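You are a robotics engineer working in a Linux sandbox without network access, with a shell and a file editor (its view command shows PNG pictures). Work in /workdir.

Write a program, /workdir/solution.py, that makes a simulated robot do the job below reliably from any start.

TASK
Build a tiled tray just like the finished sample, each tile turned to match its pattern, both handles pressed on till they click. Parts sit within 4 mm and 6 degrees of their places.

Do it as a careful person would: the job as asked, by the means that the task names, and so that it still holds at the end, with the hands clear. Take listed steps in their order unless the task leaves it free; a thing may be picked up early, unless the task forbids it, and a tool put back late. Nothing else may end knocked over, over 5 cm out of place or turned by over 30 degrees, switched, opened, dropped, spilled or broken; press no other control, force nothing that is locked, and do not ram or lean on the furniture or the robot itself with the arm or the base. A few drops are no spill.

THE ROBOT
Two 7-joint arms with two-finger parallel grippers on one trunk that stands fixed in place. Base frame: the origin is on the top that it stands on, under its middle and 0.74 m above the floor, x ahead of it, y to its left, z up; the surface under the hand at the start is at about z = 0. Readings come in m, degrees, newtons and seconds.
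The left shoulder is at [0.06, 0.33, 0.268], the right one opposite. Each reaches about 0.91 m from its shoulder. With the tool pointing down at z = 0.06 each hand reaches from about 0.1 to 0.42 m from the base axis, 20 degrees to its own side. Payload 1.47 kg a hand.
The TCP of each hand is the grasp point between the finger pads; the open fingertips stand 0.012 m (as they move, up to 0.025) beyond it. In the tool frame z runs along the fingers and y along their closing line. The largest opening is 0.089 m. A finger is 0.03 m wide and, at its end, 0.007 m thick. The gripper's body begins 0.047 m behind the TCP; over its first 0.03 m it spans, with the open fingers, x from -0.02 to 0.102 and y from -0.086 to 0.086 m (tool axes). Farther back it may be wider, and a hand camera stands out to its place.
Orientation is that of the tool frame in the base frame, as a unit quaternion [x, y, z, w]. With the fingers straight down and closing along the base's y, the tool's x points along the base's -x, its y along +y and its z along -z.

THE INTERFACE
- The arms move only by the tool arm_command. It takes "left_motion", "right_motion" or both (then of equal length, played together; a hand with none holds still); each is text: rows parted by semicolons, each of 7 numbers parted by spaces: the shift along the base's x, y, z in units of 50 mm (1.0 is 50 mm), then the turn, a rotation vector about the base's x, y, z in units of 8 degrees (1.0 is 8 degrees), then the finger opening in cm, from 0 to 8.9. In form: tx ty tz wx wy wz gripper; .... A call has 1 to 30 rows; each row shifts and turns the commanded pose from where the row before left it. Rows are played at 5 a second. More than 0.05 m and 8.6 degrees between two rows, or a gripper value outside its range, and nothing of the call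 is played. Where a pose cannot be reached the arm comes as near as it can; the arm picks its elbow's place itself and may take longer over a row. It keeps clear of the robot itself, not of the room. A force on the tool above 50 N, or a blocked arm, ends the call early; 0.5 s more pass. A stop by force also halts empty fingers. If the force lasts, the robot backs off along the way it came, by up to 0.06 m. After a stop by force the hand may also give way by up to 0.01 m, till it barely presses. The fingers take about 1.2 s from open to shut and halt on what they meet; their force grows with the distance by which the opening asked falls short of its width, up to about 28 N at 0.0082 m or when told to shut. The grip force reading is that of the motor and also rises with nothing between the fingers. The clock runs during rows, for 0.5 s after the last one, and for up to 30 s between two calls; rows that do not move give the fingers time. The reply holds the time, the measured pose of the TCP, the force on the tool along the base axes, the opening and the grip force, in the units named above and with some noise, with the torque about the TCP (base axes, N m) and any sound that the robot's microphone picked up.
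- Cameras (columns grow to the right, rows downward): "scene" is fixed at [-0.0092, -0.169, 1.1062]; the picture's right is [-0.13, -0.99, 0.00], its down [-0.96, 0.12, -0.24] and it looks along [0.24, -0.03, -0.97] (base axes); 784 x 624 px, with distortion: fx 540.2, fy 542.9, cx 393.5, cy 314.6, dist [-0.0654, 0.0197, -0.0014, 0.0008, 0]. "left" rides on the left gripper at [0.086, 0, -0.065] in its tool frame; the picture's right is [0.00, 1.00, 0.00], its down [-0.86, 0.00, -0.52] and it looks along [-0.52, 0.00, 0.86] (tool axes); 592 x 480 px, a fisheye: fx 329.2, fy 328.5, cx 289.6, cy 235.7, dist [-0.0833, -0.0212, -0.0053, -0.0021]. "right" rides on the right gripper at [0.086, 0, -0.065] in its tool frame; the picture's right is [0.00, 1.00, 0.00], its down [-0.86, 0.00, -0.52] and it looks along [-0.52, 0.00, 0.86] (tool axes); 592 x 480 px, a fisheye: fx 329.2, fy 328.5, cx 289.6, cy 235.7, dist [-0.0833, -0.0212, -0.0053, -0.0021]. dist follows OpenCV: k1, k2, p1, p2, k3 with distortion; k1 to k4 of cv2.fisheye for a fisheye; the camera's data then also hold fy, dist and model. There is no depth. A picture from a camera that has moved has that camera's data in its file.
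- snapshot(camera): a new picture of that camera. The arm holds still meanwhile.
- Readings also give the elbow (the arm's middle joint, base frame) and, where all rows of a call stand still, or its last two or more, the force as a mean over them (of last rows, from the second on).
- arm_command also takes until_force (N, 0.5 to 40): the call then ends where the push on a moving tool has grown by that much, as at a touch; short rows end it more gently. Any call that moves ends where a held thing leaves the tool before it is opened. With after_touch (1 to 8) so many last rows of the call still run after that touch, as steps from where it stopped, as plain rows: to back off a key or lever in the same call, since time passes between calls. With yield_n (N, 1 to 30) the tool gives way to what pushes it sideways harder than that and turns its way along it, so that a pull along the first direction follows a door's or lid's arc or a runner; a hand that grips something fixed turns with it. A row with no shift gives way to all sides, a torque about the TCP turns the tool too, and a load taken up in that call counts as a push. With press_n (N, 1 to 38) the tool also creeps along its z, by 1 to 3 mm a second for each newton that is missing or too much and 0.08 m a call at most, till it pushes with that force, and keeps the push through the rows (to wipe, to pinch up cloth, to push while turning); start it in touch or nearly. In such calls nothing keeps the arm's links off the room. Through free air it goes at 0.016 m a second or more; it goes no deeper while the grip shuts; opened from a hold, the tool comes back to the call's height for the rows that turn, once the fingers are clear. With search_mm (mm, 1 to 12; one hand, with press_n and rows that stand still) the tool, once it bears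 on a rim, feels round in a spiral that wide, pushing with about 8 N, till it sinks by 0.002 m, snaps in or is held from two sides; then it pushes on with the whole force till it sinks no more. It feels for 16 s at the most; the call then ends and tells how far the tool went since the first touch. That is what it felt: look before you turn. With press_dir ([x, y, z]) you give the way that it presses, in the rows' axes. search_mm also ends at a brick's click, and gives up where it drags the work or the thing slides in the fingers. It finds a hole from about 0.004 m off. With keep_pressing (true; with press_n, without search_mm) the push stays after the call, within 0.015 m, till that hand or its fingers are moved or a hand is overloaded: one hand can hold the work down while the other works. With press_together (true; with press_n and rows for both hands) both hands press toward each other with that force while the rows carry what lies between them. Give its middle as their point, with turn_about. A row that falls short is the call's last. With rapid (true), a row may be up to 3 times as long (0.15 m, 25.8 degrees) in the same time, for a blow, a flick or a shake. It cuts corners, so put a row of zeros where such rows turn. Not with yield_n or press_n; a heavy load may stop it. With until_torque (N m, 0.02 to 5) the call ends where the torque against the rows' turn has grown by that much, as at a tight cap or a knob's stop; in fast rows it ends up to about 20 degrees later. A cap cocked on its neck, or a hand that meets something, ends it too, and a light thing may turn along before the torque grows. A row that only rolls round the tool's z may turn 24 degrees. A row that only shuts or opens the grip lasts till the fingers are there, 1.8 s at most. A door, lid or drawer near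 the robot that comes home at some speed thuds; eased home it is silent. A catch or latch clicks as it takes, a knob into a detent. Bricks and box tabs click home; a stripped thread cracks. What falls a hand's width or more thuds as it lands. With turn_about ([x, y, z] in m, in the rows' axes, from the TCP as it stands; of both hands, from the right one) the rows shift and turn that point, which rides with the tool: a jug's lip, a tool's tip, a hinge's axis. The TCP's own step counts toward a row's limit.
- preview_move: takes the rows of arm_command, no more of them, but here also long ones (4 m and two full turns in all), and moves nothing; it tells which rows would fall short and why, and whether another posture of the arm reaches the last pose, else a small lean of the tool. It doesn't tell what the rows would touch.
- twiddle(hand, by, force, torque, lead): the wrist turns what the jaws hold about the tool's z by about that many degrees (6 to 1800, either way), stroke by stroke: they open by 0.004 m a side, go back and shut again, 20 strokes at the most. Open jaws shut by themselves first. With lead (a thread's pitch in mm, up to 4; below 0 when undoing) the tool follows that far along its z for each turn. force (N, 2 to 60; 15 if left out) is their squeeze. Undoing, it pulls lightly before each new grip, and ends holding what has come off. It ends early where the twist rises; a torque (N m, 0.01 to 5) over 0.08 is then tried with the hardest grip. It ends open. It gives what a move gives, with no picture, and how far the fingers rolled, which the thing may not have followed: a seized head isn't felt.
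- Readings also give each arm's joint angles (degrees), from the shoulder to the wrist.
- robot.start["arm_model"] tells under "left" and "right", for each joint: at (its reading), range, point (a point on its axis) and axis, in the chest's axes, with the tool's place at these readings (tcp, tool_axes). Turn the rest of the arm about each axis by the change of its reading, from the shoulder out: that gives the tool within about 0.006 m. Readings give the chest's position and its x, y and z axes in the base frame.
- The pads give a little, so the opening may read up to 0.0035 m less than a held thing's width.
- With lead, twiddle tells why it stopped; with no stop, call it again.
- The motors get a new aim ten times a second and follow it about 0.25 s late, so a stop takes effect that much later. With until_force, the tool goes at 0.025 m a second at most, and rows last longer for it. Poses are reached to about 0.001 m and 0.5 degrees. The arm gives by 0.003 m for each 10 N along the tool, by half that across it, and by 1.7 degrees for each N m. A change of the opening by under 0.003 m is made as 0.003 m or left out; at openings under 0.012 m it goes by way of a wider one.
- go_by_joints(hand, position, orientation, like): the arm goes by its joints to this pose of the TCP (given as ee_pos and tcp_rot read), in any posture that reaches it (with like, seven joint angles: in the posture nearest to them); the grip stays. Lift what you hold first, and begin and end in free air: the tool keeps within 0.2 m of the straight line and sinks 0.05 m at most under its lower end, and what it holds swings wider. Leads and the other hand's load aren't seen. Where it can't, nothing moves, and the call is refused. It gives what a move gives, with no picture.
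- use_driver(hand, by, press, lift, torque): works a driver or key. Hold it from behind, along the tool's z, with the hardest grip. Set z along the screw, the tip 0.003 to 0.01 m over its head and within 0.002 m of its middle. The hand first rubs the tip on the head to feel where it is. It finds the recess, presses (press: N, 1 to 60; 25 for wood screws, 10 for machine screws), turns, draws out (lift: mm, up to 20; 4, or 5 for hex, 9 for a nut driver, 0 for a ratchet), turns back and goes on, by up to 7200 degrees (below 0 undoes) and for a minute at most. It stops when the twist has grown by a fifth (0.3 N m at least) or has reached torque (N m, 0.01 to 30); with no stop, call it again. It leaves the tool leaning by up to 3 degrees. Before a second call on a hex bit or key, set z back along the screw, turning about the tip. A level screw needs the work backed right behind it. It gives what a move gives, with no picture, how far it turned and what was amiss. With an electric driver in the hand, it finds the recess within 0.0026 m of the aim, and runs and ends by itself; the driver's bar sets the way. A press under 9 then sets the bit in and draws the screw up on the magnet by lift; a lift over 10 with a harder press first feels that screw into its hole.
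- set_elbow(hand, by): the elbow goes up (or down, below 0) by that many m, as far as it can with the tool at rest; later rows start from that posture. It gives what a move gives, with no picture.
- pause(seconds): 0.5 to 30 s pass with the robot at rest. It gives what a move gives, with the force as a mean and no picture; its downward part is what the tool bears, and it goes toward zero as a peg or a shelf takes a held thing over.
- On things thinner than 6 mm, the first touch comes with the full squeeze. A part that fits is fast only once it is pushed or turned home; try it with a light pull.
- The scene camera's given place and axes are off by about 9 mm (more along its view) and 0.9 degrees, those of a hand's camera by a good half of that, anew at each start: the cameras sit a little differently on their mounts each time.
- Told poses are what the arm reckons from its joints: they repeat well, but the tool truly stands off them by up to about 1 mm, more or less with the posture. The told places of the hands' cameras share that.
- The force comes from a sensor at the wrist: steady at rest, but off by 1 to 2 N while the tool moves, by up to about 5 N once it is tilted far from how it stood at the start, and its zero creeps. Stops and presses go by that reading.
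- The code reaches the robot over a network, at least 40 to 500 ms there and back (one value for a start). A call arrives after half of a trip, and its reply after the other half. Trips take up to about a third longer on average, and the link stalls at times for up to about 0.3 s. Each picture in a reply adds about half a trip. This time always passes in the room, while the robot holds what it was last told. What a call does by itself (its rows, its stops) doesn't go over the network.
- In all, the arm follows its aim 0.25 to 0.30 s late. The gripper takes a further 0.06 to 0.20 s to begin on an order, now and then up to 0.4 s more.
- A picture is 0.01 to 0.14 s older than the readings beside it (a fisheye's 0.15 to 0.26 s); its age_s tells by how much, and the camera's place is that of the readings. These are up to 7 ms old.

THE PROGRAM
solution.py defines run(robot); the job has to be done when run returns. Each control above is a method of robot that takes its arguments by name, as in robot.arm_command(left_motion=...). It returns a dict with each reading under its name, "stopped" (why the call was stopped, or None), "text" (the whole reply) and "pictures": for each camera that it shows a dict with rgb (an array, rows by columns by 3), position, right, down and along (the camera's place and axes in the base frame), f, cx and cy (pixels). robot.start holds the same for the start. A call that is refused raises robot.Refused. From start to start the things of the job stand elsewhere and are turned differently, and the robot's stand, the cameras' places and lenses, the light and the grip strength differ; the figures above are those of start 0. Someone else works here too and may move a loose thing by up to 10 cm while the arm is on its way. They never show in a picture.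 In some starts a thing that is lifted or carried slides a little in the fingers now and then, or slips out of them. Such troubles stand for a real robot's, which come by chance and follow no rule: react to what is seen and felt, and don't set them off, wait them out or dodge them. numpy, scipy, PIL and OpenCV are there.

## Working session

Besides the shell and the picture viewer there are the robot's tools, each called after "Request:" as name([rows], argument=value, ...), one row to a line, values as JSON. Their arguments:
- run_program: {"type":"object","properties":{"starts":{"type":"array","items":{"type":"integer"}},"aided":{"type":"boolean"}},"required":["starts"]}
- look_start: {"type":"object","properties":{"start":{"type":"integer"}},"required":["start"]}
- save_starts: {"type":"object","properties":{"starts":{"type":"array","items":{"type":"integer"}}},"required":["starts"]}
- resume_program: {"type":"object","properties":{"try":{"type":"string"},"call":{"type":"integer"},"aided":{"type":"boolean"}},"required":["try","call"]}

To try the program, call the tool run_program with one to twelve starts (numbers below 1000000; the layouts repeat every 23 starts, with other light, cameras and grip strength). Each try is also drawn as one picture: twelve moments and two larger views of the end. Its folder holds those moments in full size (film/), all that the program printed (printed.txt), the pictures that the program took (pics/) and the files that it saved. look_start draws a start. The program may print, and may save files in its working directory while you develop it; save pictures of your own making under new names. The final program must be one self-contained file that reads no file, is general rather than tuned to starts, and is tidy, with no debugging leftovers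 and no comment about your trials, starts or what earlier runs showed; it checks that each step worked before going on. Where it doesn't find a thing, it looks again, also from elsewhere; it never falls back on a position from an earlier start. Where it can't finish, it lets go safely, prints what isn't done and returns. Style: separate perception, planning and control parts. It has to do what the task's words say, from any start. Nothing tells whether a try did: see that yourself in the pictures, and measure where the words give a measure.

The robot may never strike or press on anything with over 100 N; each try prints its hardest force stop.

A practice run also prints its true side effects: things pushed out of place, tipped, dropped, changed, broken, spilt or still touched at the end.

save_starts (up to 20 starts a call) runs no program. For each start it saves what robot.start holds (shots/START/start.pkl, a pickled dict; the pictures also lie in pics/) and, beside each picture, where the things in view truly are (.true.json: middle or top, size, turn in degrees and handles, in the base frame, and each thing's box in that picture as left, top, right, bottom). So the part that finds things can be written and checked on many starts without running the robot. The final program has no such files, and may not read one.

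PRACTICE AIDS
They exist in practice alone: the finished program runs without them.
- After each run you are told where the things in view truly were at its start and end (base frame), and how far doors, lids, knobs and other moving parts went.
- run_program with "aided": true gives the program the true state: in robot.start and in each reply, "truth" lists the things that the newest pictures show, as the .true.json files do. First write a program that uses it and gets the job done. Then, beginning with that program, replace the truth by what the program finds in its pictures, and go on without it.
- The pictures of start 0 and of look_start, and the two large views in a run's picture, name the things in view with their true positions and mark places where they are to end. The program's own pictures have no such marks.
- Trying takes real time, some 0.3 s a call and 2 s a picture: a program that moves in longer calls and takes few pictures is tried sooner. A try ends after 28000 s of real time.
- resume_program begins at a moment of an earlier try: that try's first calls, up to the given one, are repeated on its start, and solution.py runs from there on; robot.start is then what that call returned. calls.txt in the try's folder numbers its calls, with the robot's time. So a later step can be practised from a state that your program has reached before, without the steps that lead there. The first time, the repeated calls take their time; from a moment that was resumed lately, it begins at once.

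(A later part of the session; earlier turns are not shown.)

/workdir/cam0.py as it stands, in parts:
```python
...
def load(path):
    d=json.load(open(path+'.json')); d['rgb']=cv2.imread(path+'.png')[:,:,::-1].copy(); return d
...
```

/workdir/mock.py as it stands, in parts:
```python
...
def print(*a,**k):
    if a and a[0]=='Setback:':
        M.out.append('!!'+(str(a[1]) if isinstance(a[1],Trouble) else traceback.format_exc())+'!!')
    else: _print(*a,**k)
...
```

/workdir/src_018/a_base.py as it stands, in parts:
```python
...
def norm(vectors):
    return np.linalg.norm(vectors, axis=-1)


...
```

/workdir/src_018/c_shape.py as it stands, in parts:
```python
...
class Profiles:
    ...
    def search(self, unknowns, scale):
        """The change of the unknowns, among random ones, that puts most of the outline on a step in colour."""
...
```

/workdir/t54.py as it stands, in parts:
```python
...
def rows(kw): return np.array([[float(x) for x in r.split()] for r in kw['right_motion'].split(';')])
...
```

```bash
cd /workdir; cat > t67.py <<'E'
import pickle,sys,numpy as np
np.set_printoptions(precision=2,suppress=True,linewidth=180)
log=pickle.load(open(f'runs/{sys.argv[1]}/log.pkl','rb'))
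for i in map(int,sys.argv[2:]):
    n,k,r=log[i]; m=[v for a,v in k.items() if 'motion' in a][0]; rows=np.array([x.split() for x in m.split(';')],float)
    h='left' if 'left_motion' in k else 'right'
    print(i,len(rows),'sum',rows[:,:3].sum(0)*50,rows[:,3:6].sum(0)*8,{a:v for a,v in k.items() if 'motion' not in a},np.array(r[h+'_ee_pos'])*1000,r[h+'_contact_force'],r[h+'_torque'],'|',r['stopped'],'|',r['text'].split('chest axes')[1][60:])
E
python t67.py 018_start24 629 630 631; python t67.py 016_start14 990 991 992;  python t67.py 018_start26 606 607 608; grep -B7 "does not get to where" runs/018_start42/trace.txt | sed 's/ q\[[^]]*\]//' | cut -c1-170 | head -50
```

```text
629 3 sum [  0.77  -0.14 -20.87] [-0.04 -0.06 -0.2 ] {} [391.6   0.9 107.8] [0.4, -0.1, 0.3] [0.02, 0.06, 0.0] | None | 
630 22 sum [  0.   0. -32.] [0. 0. 0.] {'until_force': 30} [395.3   4.6  99.4] [-0.1, -0.3, 1.4] [0.0, 0.05, 0.0] | stopped in row 19 (right hand): the force on the tool changed by as much as was asked; the commanded pose now lies on the row's line, as far along as the tool got | d in row 19 (right hand): the force on the tool changed by as much as was asked; the commanded pose now lies on the row's line, as far along as the tool got
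631 2 sum [0.   0.   8.73] [0. 0. 0.] {} [395.    4.5 107.4] [0.1, -0.3, -0.2] [0.05, 0.02, 0.0] | None | 
990 7 sum [ -4.89  89.63 -19.73] [-0.01 -0.05  0.23] {} [ 353.4 -108.3  108. ] [0.4, 0.1, -0.7] [-0.04, 0.05, 0.01] | None | 
991 24 sum [  0.   0. -35.] [0. 0. 0.] {'until_force': 30} [ 354.9 -107.3  100. ] [0.5, 0.6, 1.5] [-0.07, 0.05, 0.01] | stopped in row 16 (right hand): the force on the tool changed by as much as was asked; the commanded pose now lies on the row's line, as far along as the tool got | d in row 16 (right hand): the force on the tool changed by as much as was asked; the commanded pose now lies on the row's line, as far along as the tool got
992 2 sum [0.   0.   8.17] [0. 0. 0.] {} [ 353.4 -108.8  107.6] [0.1, 0.3, -0.6] [-0.06, 0.0, 0.0] | None | 
606 3 sum [  1.22  -0.05 -20.54] [-0.01  0.02  0.02] {} [306.1  84.3 107.5] [-0.3, -0.5, 0.2] [0.06, -0.05, 0.01] | None | 
607 22 sum [  0.   0. -32.] [0. 0. 0.] {'until_force': 30} [307.4  89.6  99.8] [-0.5, -0.9, 3.5] [-0.01, 0.0, 0.01] | stopped in row 19 (right hand): the force on the tool changed by as much as was asked; the commanded pose now lies on the row's line, as far along as the tool got | d in row 19 (right hand): the force on the tool changed by as much as was asked; the commanded pose now lies on the row's line, as far along as the tool got
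608 2 sum [0.   0.   8.36] [0. 0. 0.] {} [306.8  89.5 107.6] [-0.3, -0.2, -0.1] [0.02, -0.03, 0.01] | None | 
       feel <find_pin [ 3.06 -2.69  2.7 ] [ 0.38  2.45 -0.15]
       hole <find_pin 1 [-1.56 -1.1  -0.53]
   #592 t1095 arm r p[352.9  51.8  93.4] F[0.4, 0.3, -0.5] w10.9/28   
   #593 t1098 arm r p[351.2  52.2  91.3] F[-0.3, 0.7, -0.1] w10.9/28 {'until_force': 2} stopped in row 13 (right hand): TOUCH 
       feel <find_pin [ 2.56 -3.09  2.4 ] [ 0.53  1.63 -0.14]
       hole <find_pin 1 [-1.25 -1.32 -2.03]
   #594 t1100 arm r p[353.1  51.3  92.6] F[-0.9, 0.6, -0.3] w10.9/28   
>>> Setback: the right hand does not get to where it should
--
       feel <find_pin [-2.84  3.34  3.85] [-0.61 -2.86  0.11]
       hole <find_pin 1 [-0.57 -1.41  1.31]
   #765 t1426 arm r p[345.7  55.7  92.9] F[-0.4, -1.7, 0.0] w11.2/28   
   #766 t1428 arm r p[345.7  55.6  91.8] F[0.2, -1.1, -0.4] w10.9/28 {'until_force': 2} stopped in row 7 (right hand): TOUCH 
       feel <find_pin [-3.14  3.24  3.15] [-0.6  -2.74  0.11]
       hole <find_pin 1 [-0.19 -1.25  0.43]
   #767 t1429 arm r p[345.1  56.4  93. ] F[-0.5, -1.1, -1.0] w10.9/28   
>>> Setback: the right hand does not get to where it should
--
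       feel <find_pin [-4.17  2.8   3.5 ] [-0.49 -3.16 -0.05]
       hole <find_pin 1 [ 0.01 -1.1   1.33]
   #985 t1850 arm r p[ 303.2 -157.6   92.9] F[-0.5, -2.2, 0.0] w10.9/28   
   #986 t1851 arm r p[ 303.4 -157.5   93. ] F[-0.6, -2.2, -0.4] w10.9/28 {'until_force': 2} stopped in row 3 (right hand): TOUCH 
       feel <find_pin [-4.65  2.81  4.4 ] [-0.65 -3.6  -0.29]
       hole <find_pin 1 [ 0.19 -0.58  2.95]
   #987 t1852 arm r p[ 303.1 -156.8   93.4] F[-0.2, -3.2, 1.5] w10.9/28   
>>> Setback: the right hand does not get to where it should
--
   #1059 snap 187
       fit_outlines <fit_tray m0.96 moved [-0.75  0.25  0.1 ] 0.01
   #1060 t1984 go_ r p[332.9 -31.8 128.9] F[-0.1, -0.6, 0.7] w0.0/22 offlike 6  
   #1061 t1986 arm r p[349.8  56.4 128.6] F[-0.2, -1.1, 0.5] w0.0/22   
   #1062 t1987 arm r p[349.3  56.6 108.4] F[0.4, -0.5, 0.8] w0.0/22   
   #1063 t1992 arm r p[350.2  60.9  99.4] F[0.0, -1.2, 3.4] w0.0/22 {'until_force': 30} stopped in row 19 (right hand): TOUCH 
   #1064 t1993 arm r p[350.   60.2 107.5] F[0.0, -0.6, 0.9] w0.0/21   
>>> Setback: the right hand does not get to where it should
--
   #1098 snap 200
       fit_outlines <fit_tray m0.99 moved [ 0.01 -0.53  0.42] -0.10
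   #1099 t2050 go_ r p[332.1 -32.9 127.9] F[0.3, -0.9, 0.6] w0.0/23 offlike 10  
   #1100 t2052 arm r p[349.4  55.7 129.1] F[0.5, -0.6, 0.9] w0.0/23   
   #1101 t2054 arm r p[349.2  54.7 108.5] F[0.1, -0.8, 0.8] w0.0/23   
   #1102 t2058 arm r p[350.5  59.2  99.5] F[-0.2, -1.0, 3.2] w0.0/23 {'until_force': 30} stopped in row 19 (right hand): TOUCH 
   #1103 t2059 arm r p[351.2  58.8 107.4] F[0.5, -0.5, 0.7] w0.0/23   
>>> Setback: the right hand does not get to where it should
--
   #1131 snap 212
       fit_outlines <fit_tray m0.98 moved [0.18 0.5  0.38] 0.07
   #1132 t2111 go_ r p[334. -34. 129.] F[0.0, -0.5, 1.1] w0.0/23 offlike 3  
   #1133 t2113 arm r p[350.3  55.2 128.6] F[0.3, -0.6, 1.0] w0.0/23   
   #1134 t2114 arm r p[350.6  55.2 108.6] F[0.2, -1.1, 1.0] w0.0/23   
```

```bash
cd /workdir; cat > t68.py <<'E'
import pickle,sys,numpy as np,glob,re
from scipy.spatial.transform import Rotation as R
np.set_printoptions(precision=2,suppress=True,linewidth=180)
def rows(k):
    m=[v for a,v in k.items() if 'motion' in a][0]; return np.array([x.split() for x in m.split(';')],float)
out=[]
for d in sorted(glob.glob('runs/018_*')):
    log=pickle.load(open(d+'/log.pkl','rb'))
    for i in range(2,len(log)-1):
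        (n0,k0,r0),(n,k,r),(n2,k2,r2)=log[i-1:i+2]
        if not(n0==n==n2=='arm_command') or isinstance(r,str) or isinstance(r2,str) or isinstance(r0,str): continue
        if not r['stopped'] or 'as much as' not in r['stopped'] or r2['stopped'] or r0['stopped'] or 'until_force' in k2: continue
        h='left' if 'left_motion' in k else 'right'
        P=[np.array(x[h+'_ee_pos'])*1000 for x in (r0,r,r2)]; Q=[R.from_quat(x[h+'_tcp_rot']) for x in (r0,r,r2)]
        a,b=rows(k),rows(k2); way=a[:,:3].sum(0); way/=np.linalg.norm(way)
        cmd=P[2]-b[:,:3].sum(0)*50     # the commanded position after the stop, judged by the next move
        proj=P[0]+way*((P[1]-P[0])@way)
        row=int(re.search(r'row (\d+)',r['stopped'])[1])
        rot=a[:,3:6].sum(0)*8; cq=(R.from_rotvec(-b[:,3:6].sum(0)*8,degrees=True)*Q[2])
        eq_meas=(cq*Q[1].inv()).as_rotvec(degrees=True); eq_row=(cq*(R.from_rotvec(rot*(row-.3)/len(a),degrees=True)*Q[0]).inv()).as_rotvec(degrees=True)
        out.append((k['until_force'],np.linalg.norm(rot)>1,np.linalg.norm(P[1]-proj),np.linalg.norm(cmd-P[1]),np.linalg.norm(cmd-proj),np.linalg.norm(eq_meas),np.linalg.norm(eq_row),np.linalg.norm(r[h+'_contact_force']),np.linalg.norm(r2[h+'_contact_force']),d[5:],i))
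A=np.array([o[:9] for o in out],float)
for f in sorted(set(A[:,0])):
  for rot in (0,1):
    for lo,hi in ((0,.5),(.5,1),(1,2),(2,99)):
        m=(A[:,0]==f)&(A[:,1]==rot)&(A[:,2]>=lo)&(A[:,2]<hi)
        if m.sum(): print('F',f,'rot',rot,'off line %.1f-%.1f'%(lo,hi),'n',m.sum(),' pos err meas/proj',np.median(A[m,3:5],0),np.quantile(A[m,3:5],.9,axis=0),' rot err meas/row',np.median(A[m,5:7],0),np.quantile(A[m,5:7],.9,axis=0),'F',np.median(A[m,7:9],0))
E
python t68.py
```

```text
F 2.0 rot 0 off line 0.0-0.5 n 339  pos err meas/proj [0.53 0.54] [0.91 0.89]  rot err meas/row [0.11 0.09] [0.3  0.27] F [0.88 0.83]
F 2.0 rot 0 off line 0.5-1.0 n 192  pos err meas/proj [0.59 0.61] [0.99 1.02]  rot err meas/row [0.16 0.11] [0.39 0.41] F [0.86 0.83]
F 2.0 rot 0 off line 1.0-2.0 n 21  pos err meas/proj [0.92 0.71] [1.22 1.3 ]  rot err meas/row [0.16 0.11] [0.28 0.36] F [0.92 0.71]
F 2.0 rot 1 off line 0.0-0.5 n 235  pos err meas/proj [0.54 0.57] [0.85 0.88]  rot err meas/row [0.39 0.32] [0.66 0.5 ] F [1.02 1.32]
F 2.0 rot 1 off line 0.5-1.0 n 124  pos err meas/proj [0.7  0.71] [1.06 1.15]  rot err meas/row [0.42 0.32] [0.7  0.51] F [1.01 1.05]
F 2.0 rot 1 off line 1.0-2.0 n 39  pos err meas/proj [0.66 0.99] [1.26 1.54]  rot err meas/row [0.49 0.28] [0.6  0.51] F [0.88 0.85]
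F 2.5 rot 0 off line 0.0-0.5 n 38  pos err meas/proj [0.46 0.5 ] [1.04 0.97]  rot err meas/row [0.11 0.25] [0.52 0.45] F [0.92 0.82]
F 2.5 rot 0 off line 0.5-1.0 n 17  pos err meas/proj [0.17 0.61] [0.95 0.84]  rot err meas/row [0.11 0.16] [0.48 0.38] F [0.9  0.72]
F 3.0 rot 0 off line 0.0-0.5 n 35  pos err meas/proj [0.74 0.69] [1.22 1.18]  rot err meas/row [0.07 0.11] [0.16 0.18] F [0.73 0.95]
F 3.0 rot 0 off line 0.5-1.0 n 38  pos err meas/proj [0.7  0.86] [1.24 1.5 ]  rot err meas/row [0.11 0.16] [0.26 0.32] F [0.87 1.55]
F 3.0 rot 0 off line 1.0-2.0 n 6  pos err meas/proj [0.53 1.27] [0.6 1.6]  rot err meas/row [0.16 0.16] [0.21 0.25] F [0.65 1.47]
F 5.0 rot 0 off line 0.0-0.5 n 15  pos err meas/proj [0.32 0.45] [1.01 0.78]  rot err meas/row [0.   0.11] [0.3  0.26] F [0.94 0.64]
F 5.0 rot 0 off line 0.5-1.0 n 20  pos err meas/proj [0.2  0.78] [1.   0.92]  rot err meas/row [0.11 0.11] [0.6 0.5] F [0.94 0.57]
F 5.0 rot 0 off line 1.0-2.0 n 2  pos err meas/proj [1.  0.5] [1.08 0.7 ]  rot err meas/row [0.11 0.11] [0.11 0.11] F [0.55 0.48]
F 30.0 rot 0 off line 0.0-0.5 n 3  pos err meas/proj [0.52 0.55] [0.61 0.81]  rot err meas/row [0.16 0.16] [0.41 0.25] F [1.75 1.05]
F 30.0 rot 0 off line 0.5-1.0 n 6  pos err meas/proj [0.77 0.58] [1.22 1.05]  rot err meas/row [0.11 0.14] [0.19 0.28] F [3.17 0.63]
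F 30.0 rot 0 off line 1.0-2.0 n 4  pos err meas/proj [1.54 0.55] [1.67 1.28]  rot err meas/row [0.11 0.06] [0.27 0.18] F [2.13 1.18]
F 30.0 rot 0 off line 2.0-99.0 n 11  pos err meas/proj [1.05 4.68] [1.32 5.28]  rot err meas/row [0.11 0.64] [0.16 0.83] F [2.93 0.92]
F 40.0 rot 0 off line 0.0-0.5 n 1  pos err meas/proj [0.7  0.78] [0.7  0.78]  rot err meas/row [0.83 0.54] [0.83 0.54] F [2.58 0.22]
F 40.0 rot 0 off line 0.5-1.0 n 3  pos err meas/proj [0.8 0.9] [1.61 1.18]  rot err meas/row [0.11 0.3 ] [0.3  0.35] F [1.73 0.83]
F 40.0 rot 0 off line 1.0-2.0 n 2  pos err meas/proj [1.97 1.27] [2.05 1.5 ]  rot err meas/row [0.15 0.21] [0.16 0.38] F [3.   0.85]
```

```bash
cd /workdir; ls; wc -l src/*; cat src/a_base.py src/b_parts.py
```

```text
__pycache__
build.sh
cal4.pkl
cam0.py
cams.pkl
dev.py
edit.py
exp1.py
exp2.py
k0.py
k1.py
k2.py
lay.py
ld.py
mkworld.py
mock.py
mont.py
montage.py
o1.txt
o2.txt
pics
pins.py
pp.pkl
proto.py
replay.py
runs
sample.pkl
shots
sol_016.py
sol_018.py
solution.py
src
src_008
src_009
src_014
src_016
src_018
start0
t1.py
t10.py
t11.py
t12.py
t13.py
t14.py
t15.py
t16.py
t17.py
t18.py
t19.py
t2.py
t20.py
t21.py
t22.py
t23.py
t24.py
t25.py
t26.py
t27.py
t28.py
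t29.py
t29b.py
t3.py
t30.py
t31.py
t32.py
t33.py
t34.py
t35.py
t36.py
t37.py
t38.py
t39.py
t4.py
t40.py
t41.py
t42.py
t43.py
t44.py
t45.py
t46.py
t47.py
t48.py
t49.py
t5.py
t50.py
t51.py
t52.py
t53.py
t54.py
t55.py
t56.py
t57.py
t58.py
t59.py
t6.py
t60.py
t61.py
t62.py
t63.py
t64.py
t65.py
t66.py
t67.py
t68.py
t7.py
t8.py
tb.sh
trf.sh
view
worlds.pkl
x1.py
x2.py
x3.py
x4.py
x5.py
x6.py
x7.py
xlib.py
   194 src/a_base.py
   133 src/b_parts.py
   230 src/c_see.py
   246 src/c_shape.py
   285 src/d_arm.py
   342 src/e_plan.py
   138 src/f_hand.py
   248 src/g_cell.py
   504 src/h_build.py
  2320 total
"""Builds the tiled tray: long rails, twelve tiles, short rails, two handles.

The file has five parts: geometry, what is known of the parts, perception, planning and control.
Lengths are in metres and angles in radians unless a name says otherwise. Poses are 4 x 4 matrices.
"""
import functools
import itertools
import re

import cv2
import numpy as np
from numpy.linalg import inv as inverse
from scipy.optimize import least_squares
from scipy.sparse.csgraph import dijkstra
from scipy.spatial.transform import Rotation

# ======================================================================================
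# Geometry
# ======================================================================================

MM = 0.001
DEG = np.pi / 180
X, Y, Z = np.eye(3)


def pose(position=(0, 0, 0), rotvec=(0, 0, 0)):
    matrix = np.eye(4)
    matrix[:3, :3] = cv2.Rodrigues(np.array(rotvec, float))[0]
    matrix[:3, 3] = position
    return matrix


def shift(x=0.0, y=0.0, z=0.0):
    return pose((x, y, z))


def turn(axis, angle):
    return pose(rotvec=axis * angle)


def flat_pose(x, y, z, yaw):
    return pose((x, y, z), (0, 0, yaw))


def apply(matrix, points):
    return np.asarray(points, float) @ matrix[:3, :3].T + matrix[:3, 3]


def rotvec_of(matrix):
    return Rotation.from_matrix(matrix[:3, :3]).as_rotvec()


def yaw_of(matrix):
    return np.arctan2(matrix[1, 0], matrix[0, 0])


def tilt_of(matrix):
    return np.arccos(np.clip(matrix[2, 2], -1, 1))


def wrap(angle, period=2 * np.pi):
    return (angle + period / 2) % period - period / 2


def norm(vectors):
    return np.linalg.norm(vectors, axis=-1)


def unit(vectors):
    return vectors / np.maximum(norm(vectors), 1e-12)[..., None]


def gap_between(a, b):
    """Distance and angle from pose a to pose b."""
    return norm(a[:3, 3] - b[:3, 3]), norm(rotvec_of(inverse(a) @ b))


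def blend(a, b, share):
    """The pose that lies that share of the straight way from a to b."""
    result = pose(rotvec=share * rotvec_of(b @ inverse(a))) @ a
    result[:3, 3] = a[:3, 3] + share * (b[:3, 3] - a[:3, 3])
    return result


def tool_pose(position, yaw, pitch=0.0):
    """Tool pointing down with its camera facing along yaw; pitch turns the camera's gaze downward."""
    return pose(position, (0, 0, yaw)) @ turn(Y, pitch + np.pi)


def grid(xs, ys, z=0.0):
    return np.stack(np.broadcast_arrays(np.asarray(xs)[:, None], np.asarray(ys)[None, :], z), -1)


def rotations(axis, angles):
    cross = np.cross(np.eye(3), axis)
    angles = np.asarray(angles)[..., None, None]
    return np.eye(3) + np.sin(angles) * cross + (1 - np.cos(angles)) * cross @ cross


def rotate(matrices, vectors):
    return (matrices @ np.asarray(vectors)[..., None])[..., 0]


def unrotate(matrices, vectors):
    return rotate(np.swapaxes(matrices, -1, -2), vectors)


def dot(a, b):
    return np.sum(a * b, -1)


def angle_about(axis, a, b):
    """The turn about an axis that takes a toward b."""
    return np.arctan2(dot(axis, np.cross(a, b)), dot(a, b) - dot(a, axis) * dot(b, axis))


def angles_giving(axis, a, b, product):
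    """Both turns of a about an axis after which its dot product with b is as asked (nan if none)."""
    along = dot(a, axis) * dot(b, axis)
    with np.errstate(invalid="ignore", divide="ignore"):
        spread = np.arccos((product - along) / (norm(np.cross(axis, a)) * norm(np.cross(axis, b))))
    return angle_about(axis, a, b) + spread, angle_about(axis, a, b) - spread


def beads(radius, *corners, step=0.04):
    """Spheres (x, y, z, radius) strung along a polyline."""
    corners = np.array(corners, float)
    lines = [np.linspace(a, b, int(norm(b - a) / step) + 1, endpoint=False) for a, b in zip(corners, corners[1:])]
    centres = np.vstack(lines + [corners[-1:]])
    return np.c_[centres, np.full(len(centres), radius)]


def moved_spheres(matrix, spheres):
    return np.c_[apply(matrix, spheres[:, :3]), spheres[:, 3]]


class Solid:
    """A convex prism: a counter-clockwise outline in the xy plane of a frame, drawn out along its z."""

    def __init__(self, frame, outline, length):
        outline = np.array(outline, float)
        count = len(outline)
        low, high = (apply(frame, np.c_[outline, np.full(count, z)]) for z in (-length / 2, length / 2))
        this, after = np.arange(count), np.roll(np.arange(count), -1)
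        self.frame, self.half = frame, np.append(abs(outline).max(0), length / 2)
        self.corners = np.vstack([low, high])
        self.normals = np.vstack([unit(np.cross(low[after] - low, frame[:3, 2])), -frame[:3, 2], frame[:3, 2]])
        self.offsets = dot(self.normals, np.vstack([low, low[:1], high[:1]]))
        self.edges = np.stack([np.vstack([low[after], low, high]), np.vstack([high[after], low[after], high[after]])], 1)
        self.faces = np.c_[np.tile(this, 3), np.r_[after, np.full(count, count), np.full(count, count + 1)]]

    def outline(self, eye):
        """The edges that bound the solid as seen from an eye, and the outward normals of their planes of sight."""
        facing = self.normals @ eye > self.offsets
        edges = self.edges[facing[self.faces[:, 0]] != facing[self.faces[:, 1]]]
        outward = unit(np.cross(edges[:, 0] - eye, edges[:, 1] - eye))
        return edges, outward * np.sign(outward @ (eye - self.frame[:3, 3]))[:, None]

    def overlaps(self, eye, points):
        """Whether the lines of sight through points meet the solid."""
        return ((points - eye) @ self.outline(eye)[1].T < 0).all(-1)

    def hides(self, eye, points):
        facing = self.normals @ eye > self.offsets
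        behind = (points @ self.normals[facing].T < self.offsets[facing] - 0.3 * MM).all(-1)
        return behind & self.overlaps(eye, points) & facing.any()


def block(xs, ys, zs, frame=np.eye(4)):
    """A box from its extents in mm."""
    centre, size = np.mean([xs, ys, zs], 1) * MM, np.ptp([xs, ys, zs], axis=1) * MM
    return Solid(frame @ shift(*centre), np.array([(1, 1), (-1, 1), (-1, -1), (1, -1)]) * size[:2] / 2, size[2])


def circle(x, y, radius, count=16):
    angles = np.arange(count) * 2 * np.pi / count
    return np.c_[x + radius * np.cos(angles), y + radius * np.sin(angles)]


def rod(a, b, diameter):
    """A round bar between two points with the same y, in mm."""
    a, b = np.array(a) * MM, np.array(b) * MM
    frame = pose((a + b) / 2, Y * np.arctan2(b[0] - a[0], b[2] - a[2]))
    return Solid(frame, circle(0, 0, 1.01 * diameter * MM / 2), norm(b - a))


def box_gaps(points, frames, halves):
    """Signed distances from points [..., 3] to boxes: [..., boxes]."""
    axes = frames[:, :3, :3]
    local = (points @ axes.transpose(1, 0, 2).reshape(3, -1)).reshape(*points.shape[:-1], -1, 3)
    beyond = abs(local - unrotate(axes, frames[:, :3, 3])) - halves
    return norm(np.maximum(beyond, 0)) + np.minimum(beyond.max(-1), 0)


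# ======================================================================================
# The parts, the finished tray, the gripper and the bench
# ======================================================================================

BLUE, GOLD, WHITE, RED = (.04, .12, .62), (.92, .66, .14), (.92, .92, .88), (.78, .16, .08)
GREEN, ORANGE, YELLOW = (.13, .42, .17), (.88, .45, .08), (.95, .80, .22)


def petal(x, y, degrees, start, end, half_width):
    outline = [(start + (end - start) * s, half_width * w)
               for s, w in ((0, 0), (.53, 1), (.84, .85), (1, 0), (.84, -.85), (.53, -1))]
    return np.array(outline) @ rotations(Z, degrees * DEG)[:2, :2].T + (x, y)


def stripe(x0, x1, y0=-30, y1=30):
    return np.array([(x0, y0), (x1, y0), (x1, y1), (x0, y1)], float)


def corner_pattern():
    shapes = [(BLUE, stripe(-30, 30)), (GOLD, stripe(13.4, 16.5, -30, 16.5)), (GOLD, stripe(-30, 16.5, 13.4, 16.5))]
    for degrees in (192.75, 225, 257.25):
        shapes += [(WHITE, petal(13, 13, degrees, 5.4, 39, 5.8)), (GOLD, petal(13, 13, degrees, 14.9, 30.8, 2.5))]
    return shapes + [(RED, circle(12.5, 12.5, 6, 48))]


def border_pattern():
    shapes = [(WHITE, stripe(-30, 30)), (GOLD, stripe(13.3, 30)), (BLUE, stripe(16.55, 30)),
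              (GREEN, stripe(-11, 9.9, -.42, .42))]
    shapes += [(GREEN, petal(9.9, 0, 180 + degrees, 3.4, 24.75, 3.75)) for degrees in (-66, -33, 33, 66)]
    shapes += [(RED, circle(-14.05 + y, -x, 2.87, 48)) for x, y in circle(0, 0, 4.48, 5)]
    return shapes + [(GOLD, circle(-14.05, 0, 2.47, 48))]


def flower_pattern():
    shapes = [(WHITE, stripe(-30, 30)), (YELLOW, circle(25.2, 0, 49, 96)), (ORANGE, petal(25.2, 0, 180, 8.4, 44.2, 5.3))]
    for degrees, length, half_width in ((25, 38, 4.7), (50, 28.9, 3.8), (75, 25.9, 3.6)):
        shapes += [(ORANGE, petal(25.2, 0, 180 + side * degrees, 8.4, length, half_width)) for side in (1, -1)]
    return shapes + [(colour, circle(25.2, 0, radius, 48)) for colour, radius in ((BLUE, 13), (WHITE, 7.8), (RED, 4.1))]


def painted(shapes):
    """A tile's face at two pixels a millimetre, indexed [x, y]."""
    face = np.zeros((500, 500, 3), np.float32)
    for colour, outline in shapes:
        cv2.fillPoly(face, [np.round(((outline[:, ::-1] + 25) * 10 - 0.5) * 16).astype(np.int32)], colour, shift=4)
    return cv2.resize(face, (100, 100), interpolation=cv2.INTER_AREA)


class Kind:
    """The shape and look of a sort of part, in its own frame: x along it, z up as it sits in the tray."""

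    def __init__(self, name, colour, plain, shiny=(), face=None):
        self.name, self.colour, self.face = name, colour, face
        self.plain, self.solids = plain, [*plain, *shiny]
        self.corners = np.vstack([solid.corners for solid in self.solids])
        self.length, self.width, self.height = np.ptp(self.corners, axis=0)


class Part:
    def __init__(self, kind, placement):
        self.kind, self.pose = kind, placement

    def corners(self):
        return apply(self.pose, self.kind.corners)

    def resting(self, height=0.0):
        """The same part with its lowest point at a height."""
        return Part(self.kind, shift(z=height - self.corners()[:, 2].min()) @ self.pose)


def boxes_of(parts, pins=True):
    solids = [(part.pose @ solid.frame, solid.half) for part in parts for solid in (part.kind.solids if pins else part.kind.plain)]
    return tuple(np.array(column) for column in zip(*solids))


def rail_kind(name, length, tongue):
    end = length / 2
    return Kind(name, "dark wood", [block((17 - end, end - 17), (-8, 8), (-10, 10)), block((-end, end), (-8, 8), tongue)])


def handle_kind():
    solids = [rod((-53, 0, 0), (53, 0, 0), 10.5)]
    for side in (1, -1):
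        solids += [rod((side * x0, 0, -z0), (side * x1, 0, -z1), diameter) for x0, z0, x1, z1, diameter in (
            (51.7, -0.2, 80.6, 8.8, 10.5), (78.5, 7.5, 85, 14, 10.5), (84.5, 12, 84.5, 25, 10.5), (84.5, 24, 84.5, 40, 16))]
    return Kind("handle", "black", solids)


TILE_BLOCK = block((-25, 25), (-25, 25), (-9, 0))
CORNER, BORDER, FLOWER = TILES = [Kind(name, "glaze", [TILE_BLOCK], face=painted(shapes)) for name, shapes in (
    ("corner tile", corner_pattern()), ("border tile", border_pattern()), ("flower tile", flower_pattern()))]
LONG_RAIL, SHORT_RAIL = RAILS = rail_kind("long rail", 235, (-10, 0)), rail_kind("short rail", 185, (0, 10))
HANDLE = handle_kind()
PIN_PLACES = [(x, y) for x in (109.5, -109.5) for y in (84.5, -84.5)]
PIN_TOP = 31 * MM
BOARD = Kind("tray bottom", "light wood", [block((-117.5, 117.5), (-92.5, 92.5), (-8, 0))],
             [rod((x, y, 0), (x, y, PIN_TOP / MM), 5) for x, y in PIN_PLACES])
TILE_ON_RACK = 17 * MM


def fingertip(opening):
    """How far the fingertips stand beyond the TCP: the fingers swing on links."""
    return np.sqrt(0.055 ** 2 - (opening / 2 - 0.009) ** 2) - 0.0293


def gripper_kind(opening):
    """The gripper in the tool frame, a little enlarged: what it hides from its camera."""
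    tip, half = fingertip(opening) / MM, opening / 2 / MM
    solids = [block((-30, 44), (-46, 46), (-150, -41))]
    for side in (1, -1):
        solids += [block((-17, 17), side * np.array([half - 1.5, half + out]), (tip - back, tip - front))
                   for out, front, back in ((10, -2, 20), (14, 12, 45), (26, 34, 60), (44, 48, 90))]
    return Kind("gripper", "black", solids)


# The bench, in a frame under the middle of the tile rack's width.
RACK_X = 0.33
BENCH_TOP = np.array([(-0.1, -0.865), (0.74, 0.17)])
RACK = Kind("rack", "light wood", [block((168, 490), (y - 16, y + 16), (0, 8)) for y in (-86, 0, 86)]
            + [block((325, 334), (-86, 86), (0, 8))])
SAMPLE = shift(0.606, -0.295, 0.1225) @ turn(Y, -55 * DEG) @ turn(Z, 90 * DEG)
FIXTURES = Kind("fixtures", "", [
    block((765, 1000), (-1200, 1500), (0, 1500)),    # back wall
    block((-600, 1000), (-1200, -890), (0, 1500)),   # side wall
    block((518, 690), (-432, -158), (0, 44)),        # the sample's stand
    block((-119, 119), (-94, 94), (-60, 21), SAMPLE),
    *(block((x - 8, x + 8), (-half, half), (20, top), SAMPLE) for x in (109.5, -109.5) for half, top in ((92, 54), (60, 66))),
    block((160, 480), (180, 500), (0, 55)),          # a board with food
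    block((100, 750), (500, 1500), (0, 170)),        # a pot and more beside it
    block((560, 750), (380, 1500), (0, 300))])       # a sign
PEDESTALS = Kind("arm bases and mast", "", [rod((x, y, 0), (x, y, height), diameter) for x, y, height, diameter in (
    (60, 330, 330, 100), (60, -330, 330, 100), (0, 0, 110, 100))])
```

```bash
cd /workdir; cat src/f_hand.py; cat trf.sh; cat tb.sh
```

```text
# ======================================================================================
# Control: one hand
# ======================================================================================

WIDE_OPEN = 0.089


class Trouble(Exception):
    """A step did not work out."""


class Hand:
    """An arm with its gripper and camera."""

    def __init__(self, robot, side, readings):
        self.robot, self.side, self.readings = robot, side, readings
        self.arm = Arm(side, robot.start["arm_model"][side])
        self.camera = Camera()
        self.aim, self.opening = self.tool, WIDE_OPEN   # what the robot was last told
        self.held, self.held_width = None, 0.0          # a Part, with its pose in the tool frame
        self.sounds = []

    def reading(self, name):
        return np.array(self.readings[f"{self.side}_{name}"], float)

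    @property
    def tool(self):
        return pose(self.reading("ee_pos"), Rotation.from_quat(self.reading("tcp_rot")).as_rotvec())

    @property
    def posture(self):
        return self.reading("joint angles") * DEG

    @property
    def width(self):
        return float(self.reading("gripper_width"))

    def grips(self, width):
        return -5 * MM < self.width - width < 2 * MM

    def heard_click(self):
        """Whether something has clicked since this was last asked."""
        sounds, self.sounds = self.sounds, []
        return any(word in sound for sound in sounds for word in ("snap", "click"))

    def spheres(self):
        held = [part_spheres(self.held)] if self.held else []
        return np.vstack([hand_spheres(self.width), finger_spheres(self.width)] + held)

    def _take_in(self, reply, aims):
        """Notes a reply, and how far along its aims the tool got. Gives the reason if it was stopped."""
        self.readings.update(reply)
        self.sounds += [str(reply["heard"])] if reply.get("heard") else []
        self.aim = aims[-1]
        row = re.search(r"row (\d+)", reply["stopped"] or "")
        if "is now the measured one" in reply["text"] or (reply["stopped"] and not row):
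            self.aim = self.tool
        elif row:       # the aim falls back to where the tool is, but stays turned as in that row
            last = min(int(row[1]), len(aims) - 1)
            passed = np.vstack([np.linspace(a[:3, 3], b[:3, 3], 21) for a, b in zip(aims, aims[1:])])
            self.aim = blend(aims[last - 1], aims[last], 0.7)
            self.aim[:3, 3] = passed[norm(passed - self.reading("ee_pos")).argmin()]
        if self.held and not self.grips(self.held_width):
            lost, self.held = self.held, None
            raise Trouble(f"a {lost.kind.name} is not in the {self.side} hand")
        return reply["stopped"]

    def view_of(self, picture):
        return View(picture, self.camera, self.reading("ee_pos"), self.width)

    def look(self):
        return self.view_of(self.robot.snapshot(camera=self.side)["pictures"][self.side])

    def go(self, posture):
        """Goes straight in the joints to a posture. Tells whether the robot took the order."""
        goal = self.arm.tool_poses(posture)
        try:
            reply = self.robot.go_by_joints(hand=self.side, position=goal[:3, 3].tolist(), like=(posture / DEG).tolist(),
                                            orientation=Rotation.from_matrix(goal[:3, :3]).as_quat().tolist())
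        except self.robot.Refused:
            return False
        if self._take_in(reply, [self.aim, goal]) or gap_between(self.tool, goal)[0] > 0.01:
            self.aim = self.tool
            raise Trouble(f"the {self.side} arm was stopped on its way: {reply['stopped']}")
        return True

    def play(self, goals, step, **options):
        """Takes the tool straight from pose to pose in rows of a step's length. Gives the reason if it was stopped."""
        aims = [self.aim]
        for start, goal in zip([self.aim, *goals], goals):
            distance, angle = gap_between(start, goal)
            count = int(max(distance / step, angle / (350 * DEG * step))) + 1
            aims += [blend(start, goal, (row + 1) / count) for row in range(count)]
        for first in range(0, len(aims) - 1, 30):
            some = aims[first:first + 31]
            rows = [np.r_[(b - a)[:3, 3] / 0.05, rotvec_of(b @ inverse(a)) / (8 * DEG), self.opening * 100]
                    for a, b in zip(some, some[1:])]
            motion = ";".join(" ".join(f"{value:.5f}" for value in row) for row in rows)
            stopped = self._take_in(self.robot.arm_command(**{f"{self.side}_motion": motion}, **options), some)
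            if stopped:
                return stopped
        return None

    def move(self, *goals, step=0.02):
        """Moves through free air."""
        if abs(goals[-1] - self.aim).max() < 1e-5:
            return
        if self.play(goals, step) or gap_between(self.tool, goals[-1])[0] > 3 * MM:
            raise Trouble(f"the {self.side} hand does not get to where it should")
        if gap_between(self.tool, self.aim)[1] > 0.35 * DEG:
            self.aim = pose(self.aim[:3, 3], rotvec_of(self.tool))

    def rise(self, height):
        self.play([raised(self.aim, min(height, 0.012)), raised(self.aim, height)], 0.02)

    def feel(self, goal, step, force):
        """Moves till the goal or till a touch. Gives the distance that is left."""
        way = unit((goal - self.aim)[:3, 3])
        self.play([goal], step, until_force=force)
        return (goal - self.tool)[:3, 3] @ way

    def open_to(self, opening):
        if abs(opening - self.opening) > MM:
            self.opening = opening
            self.play([self.aim], 0.02)

    def grasp(self, part, width):
        """Shuts on a part that lies between the fingers, which centres it and turns it square to them."""
        self.held, self.held_width = squared(Part(part.kind, inverse(self.tool) @ part.pose)), width
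        self.open_to(max(width - 0.01, 0))

    def release(self, slack):
        """Opens a little. Gives the part as it was last held."""
        part, self.held = Part(self.held.kind, self.tool @ self.held.pose), None
        self.open_to(self.held_width + slack)
        return part


tr () 
{ 
    awk "/#$2 /,/#$3 /" runs/$1/trace.txt | sed 's/ q\[[^]]*\]//; s/{.until_force.: /u/' | cut -c1-${4:-150}
}
#!/bin/bash
# tb.sh run [lines]: lines before each trouble
grep -B${2:-4} '^>>> Setb' runs/$1/trace.txt | cut -c1-${3:-170}
```

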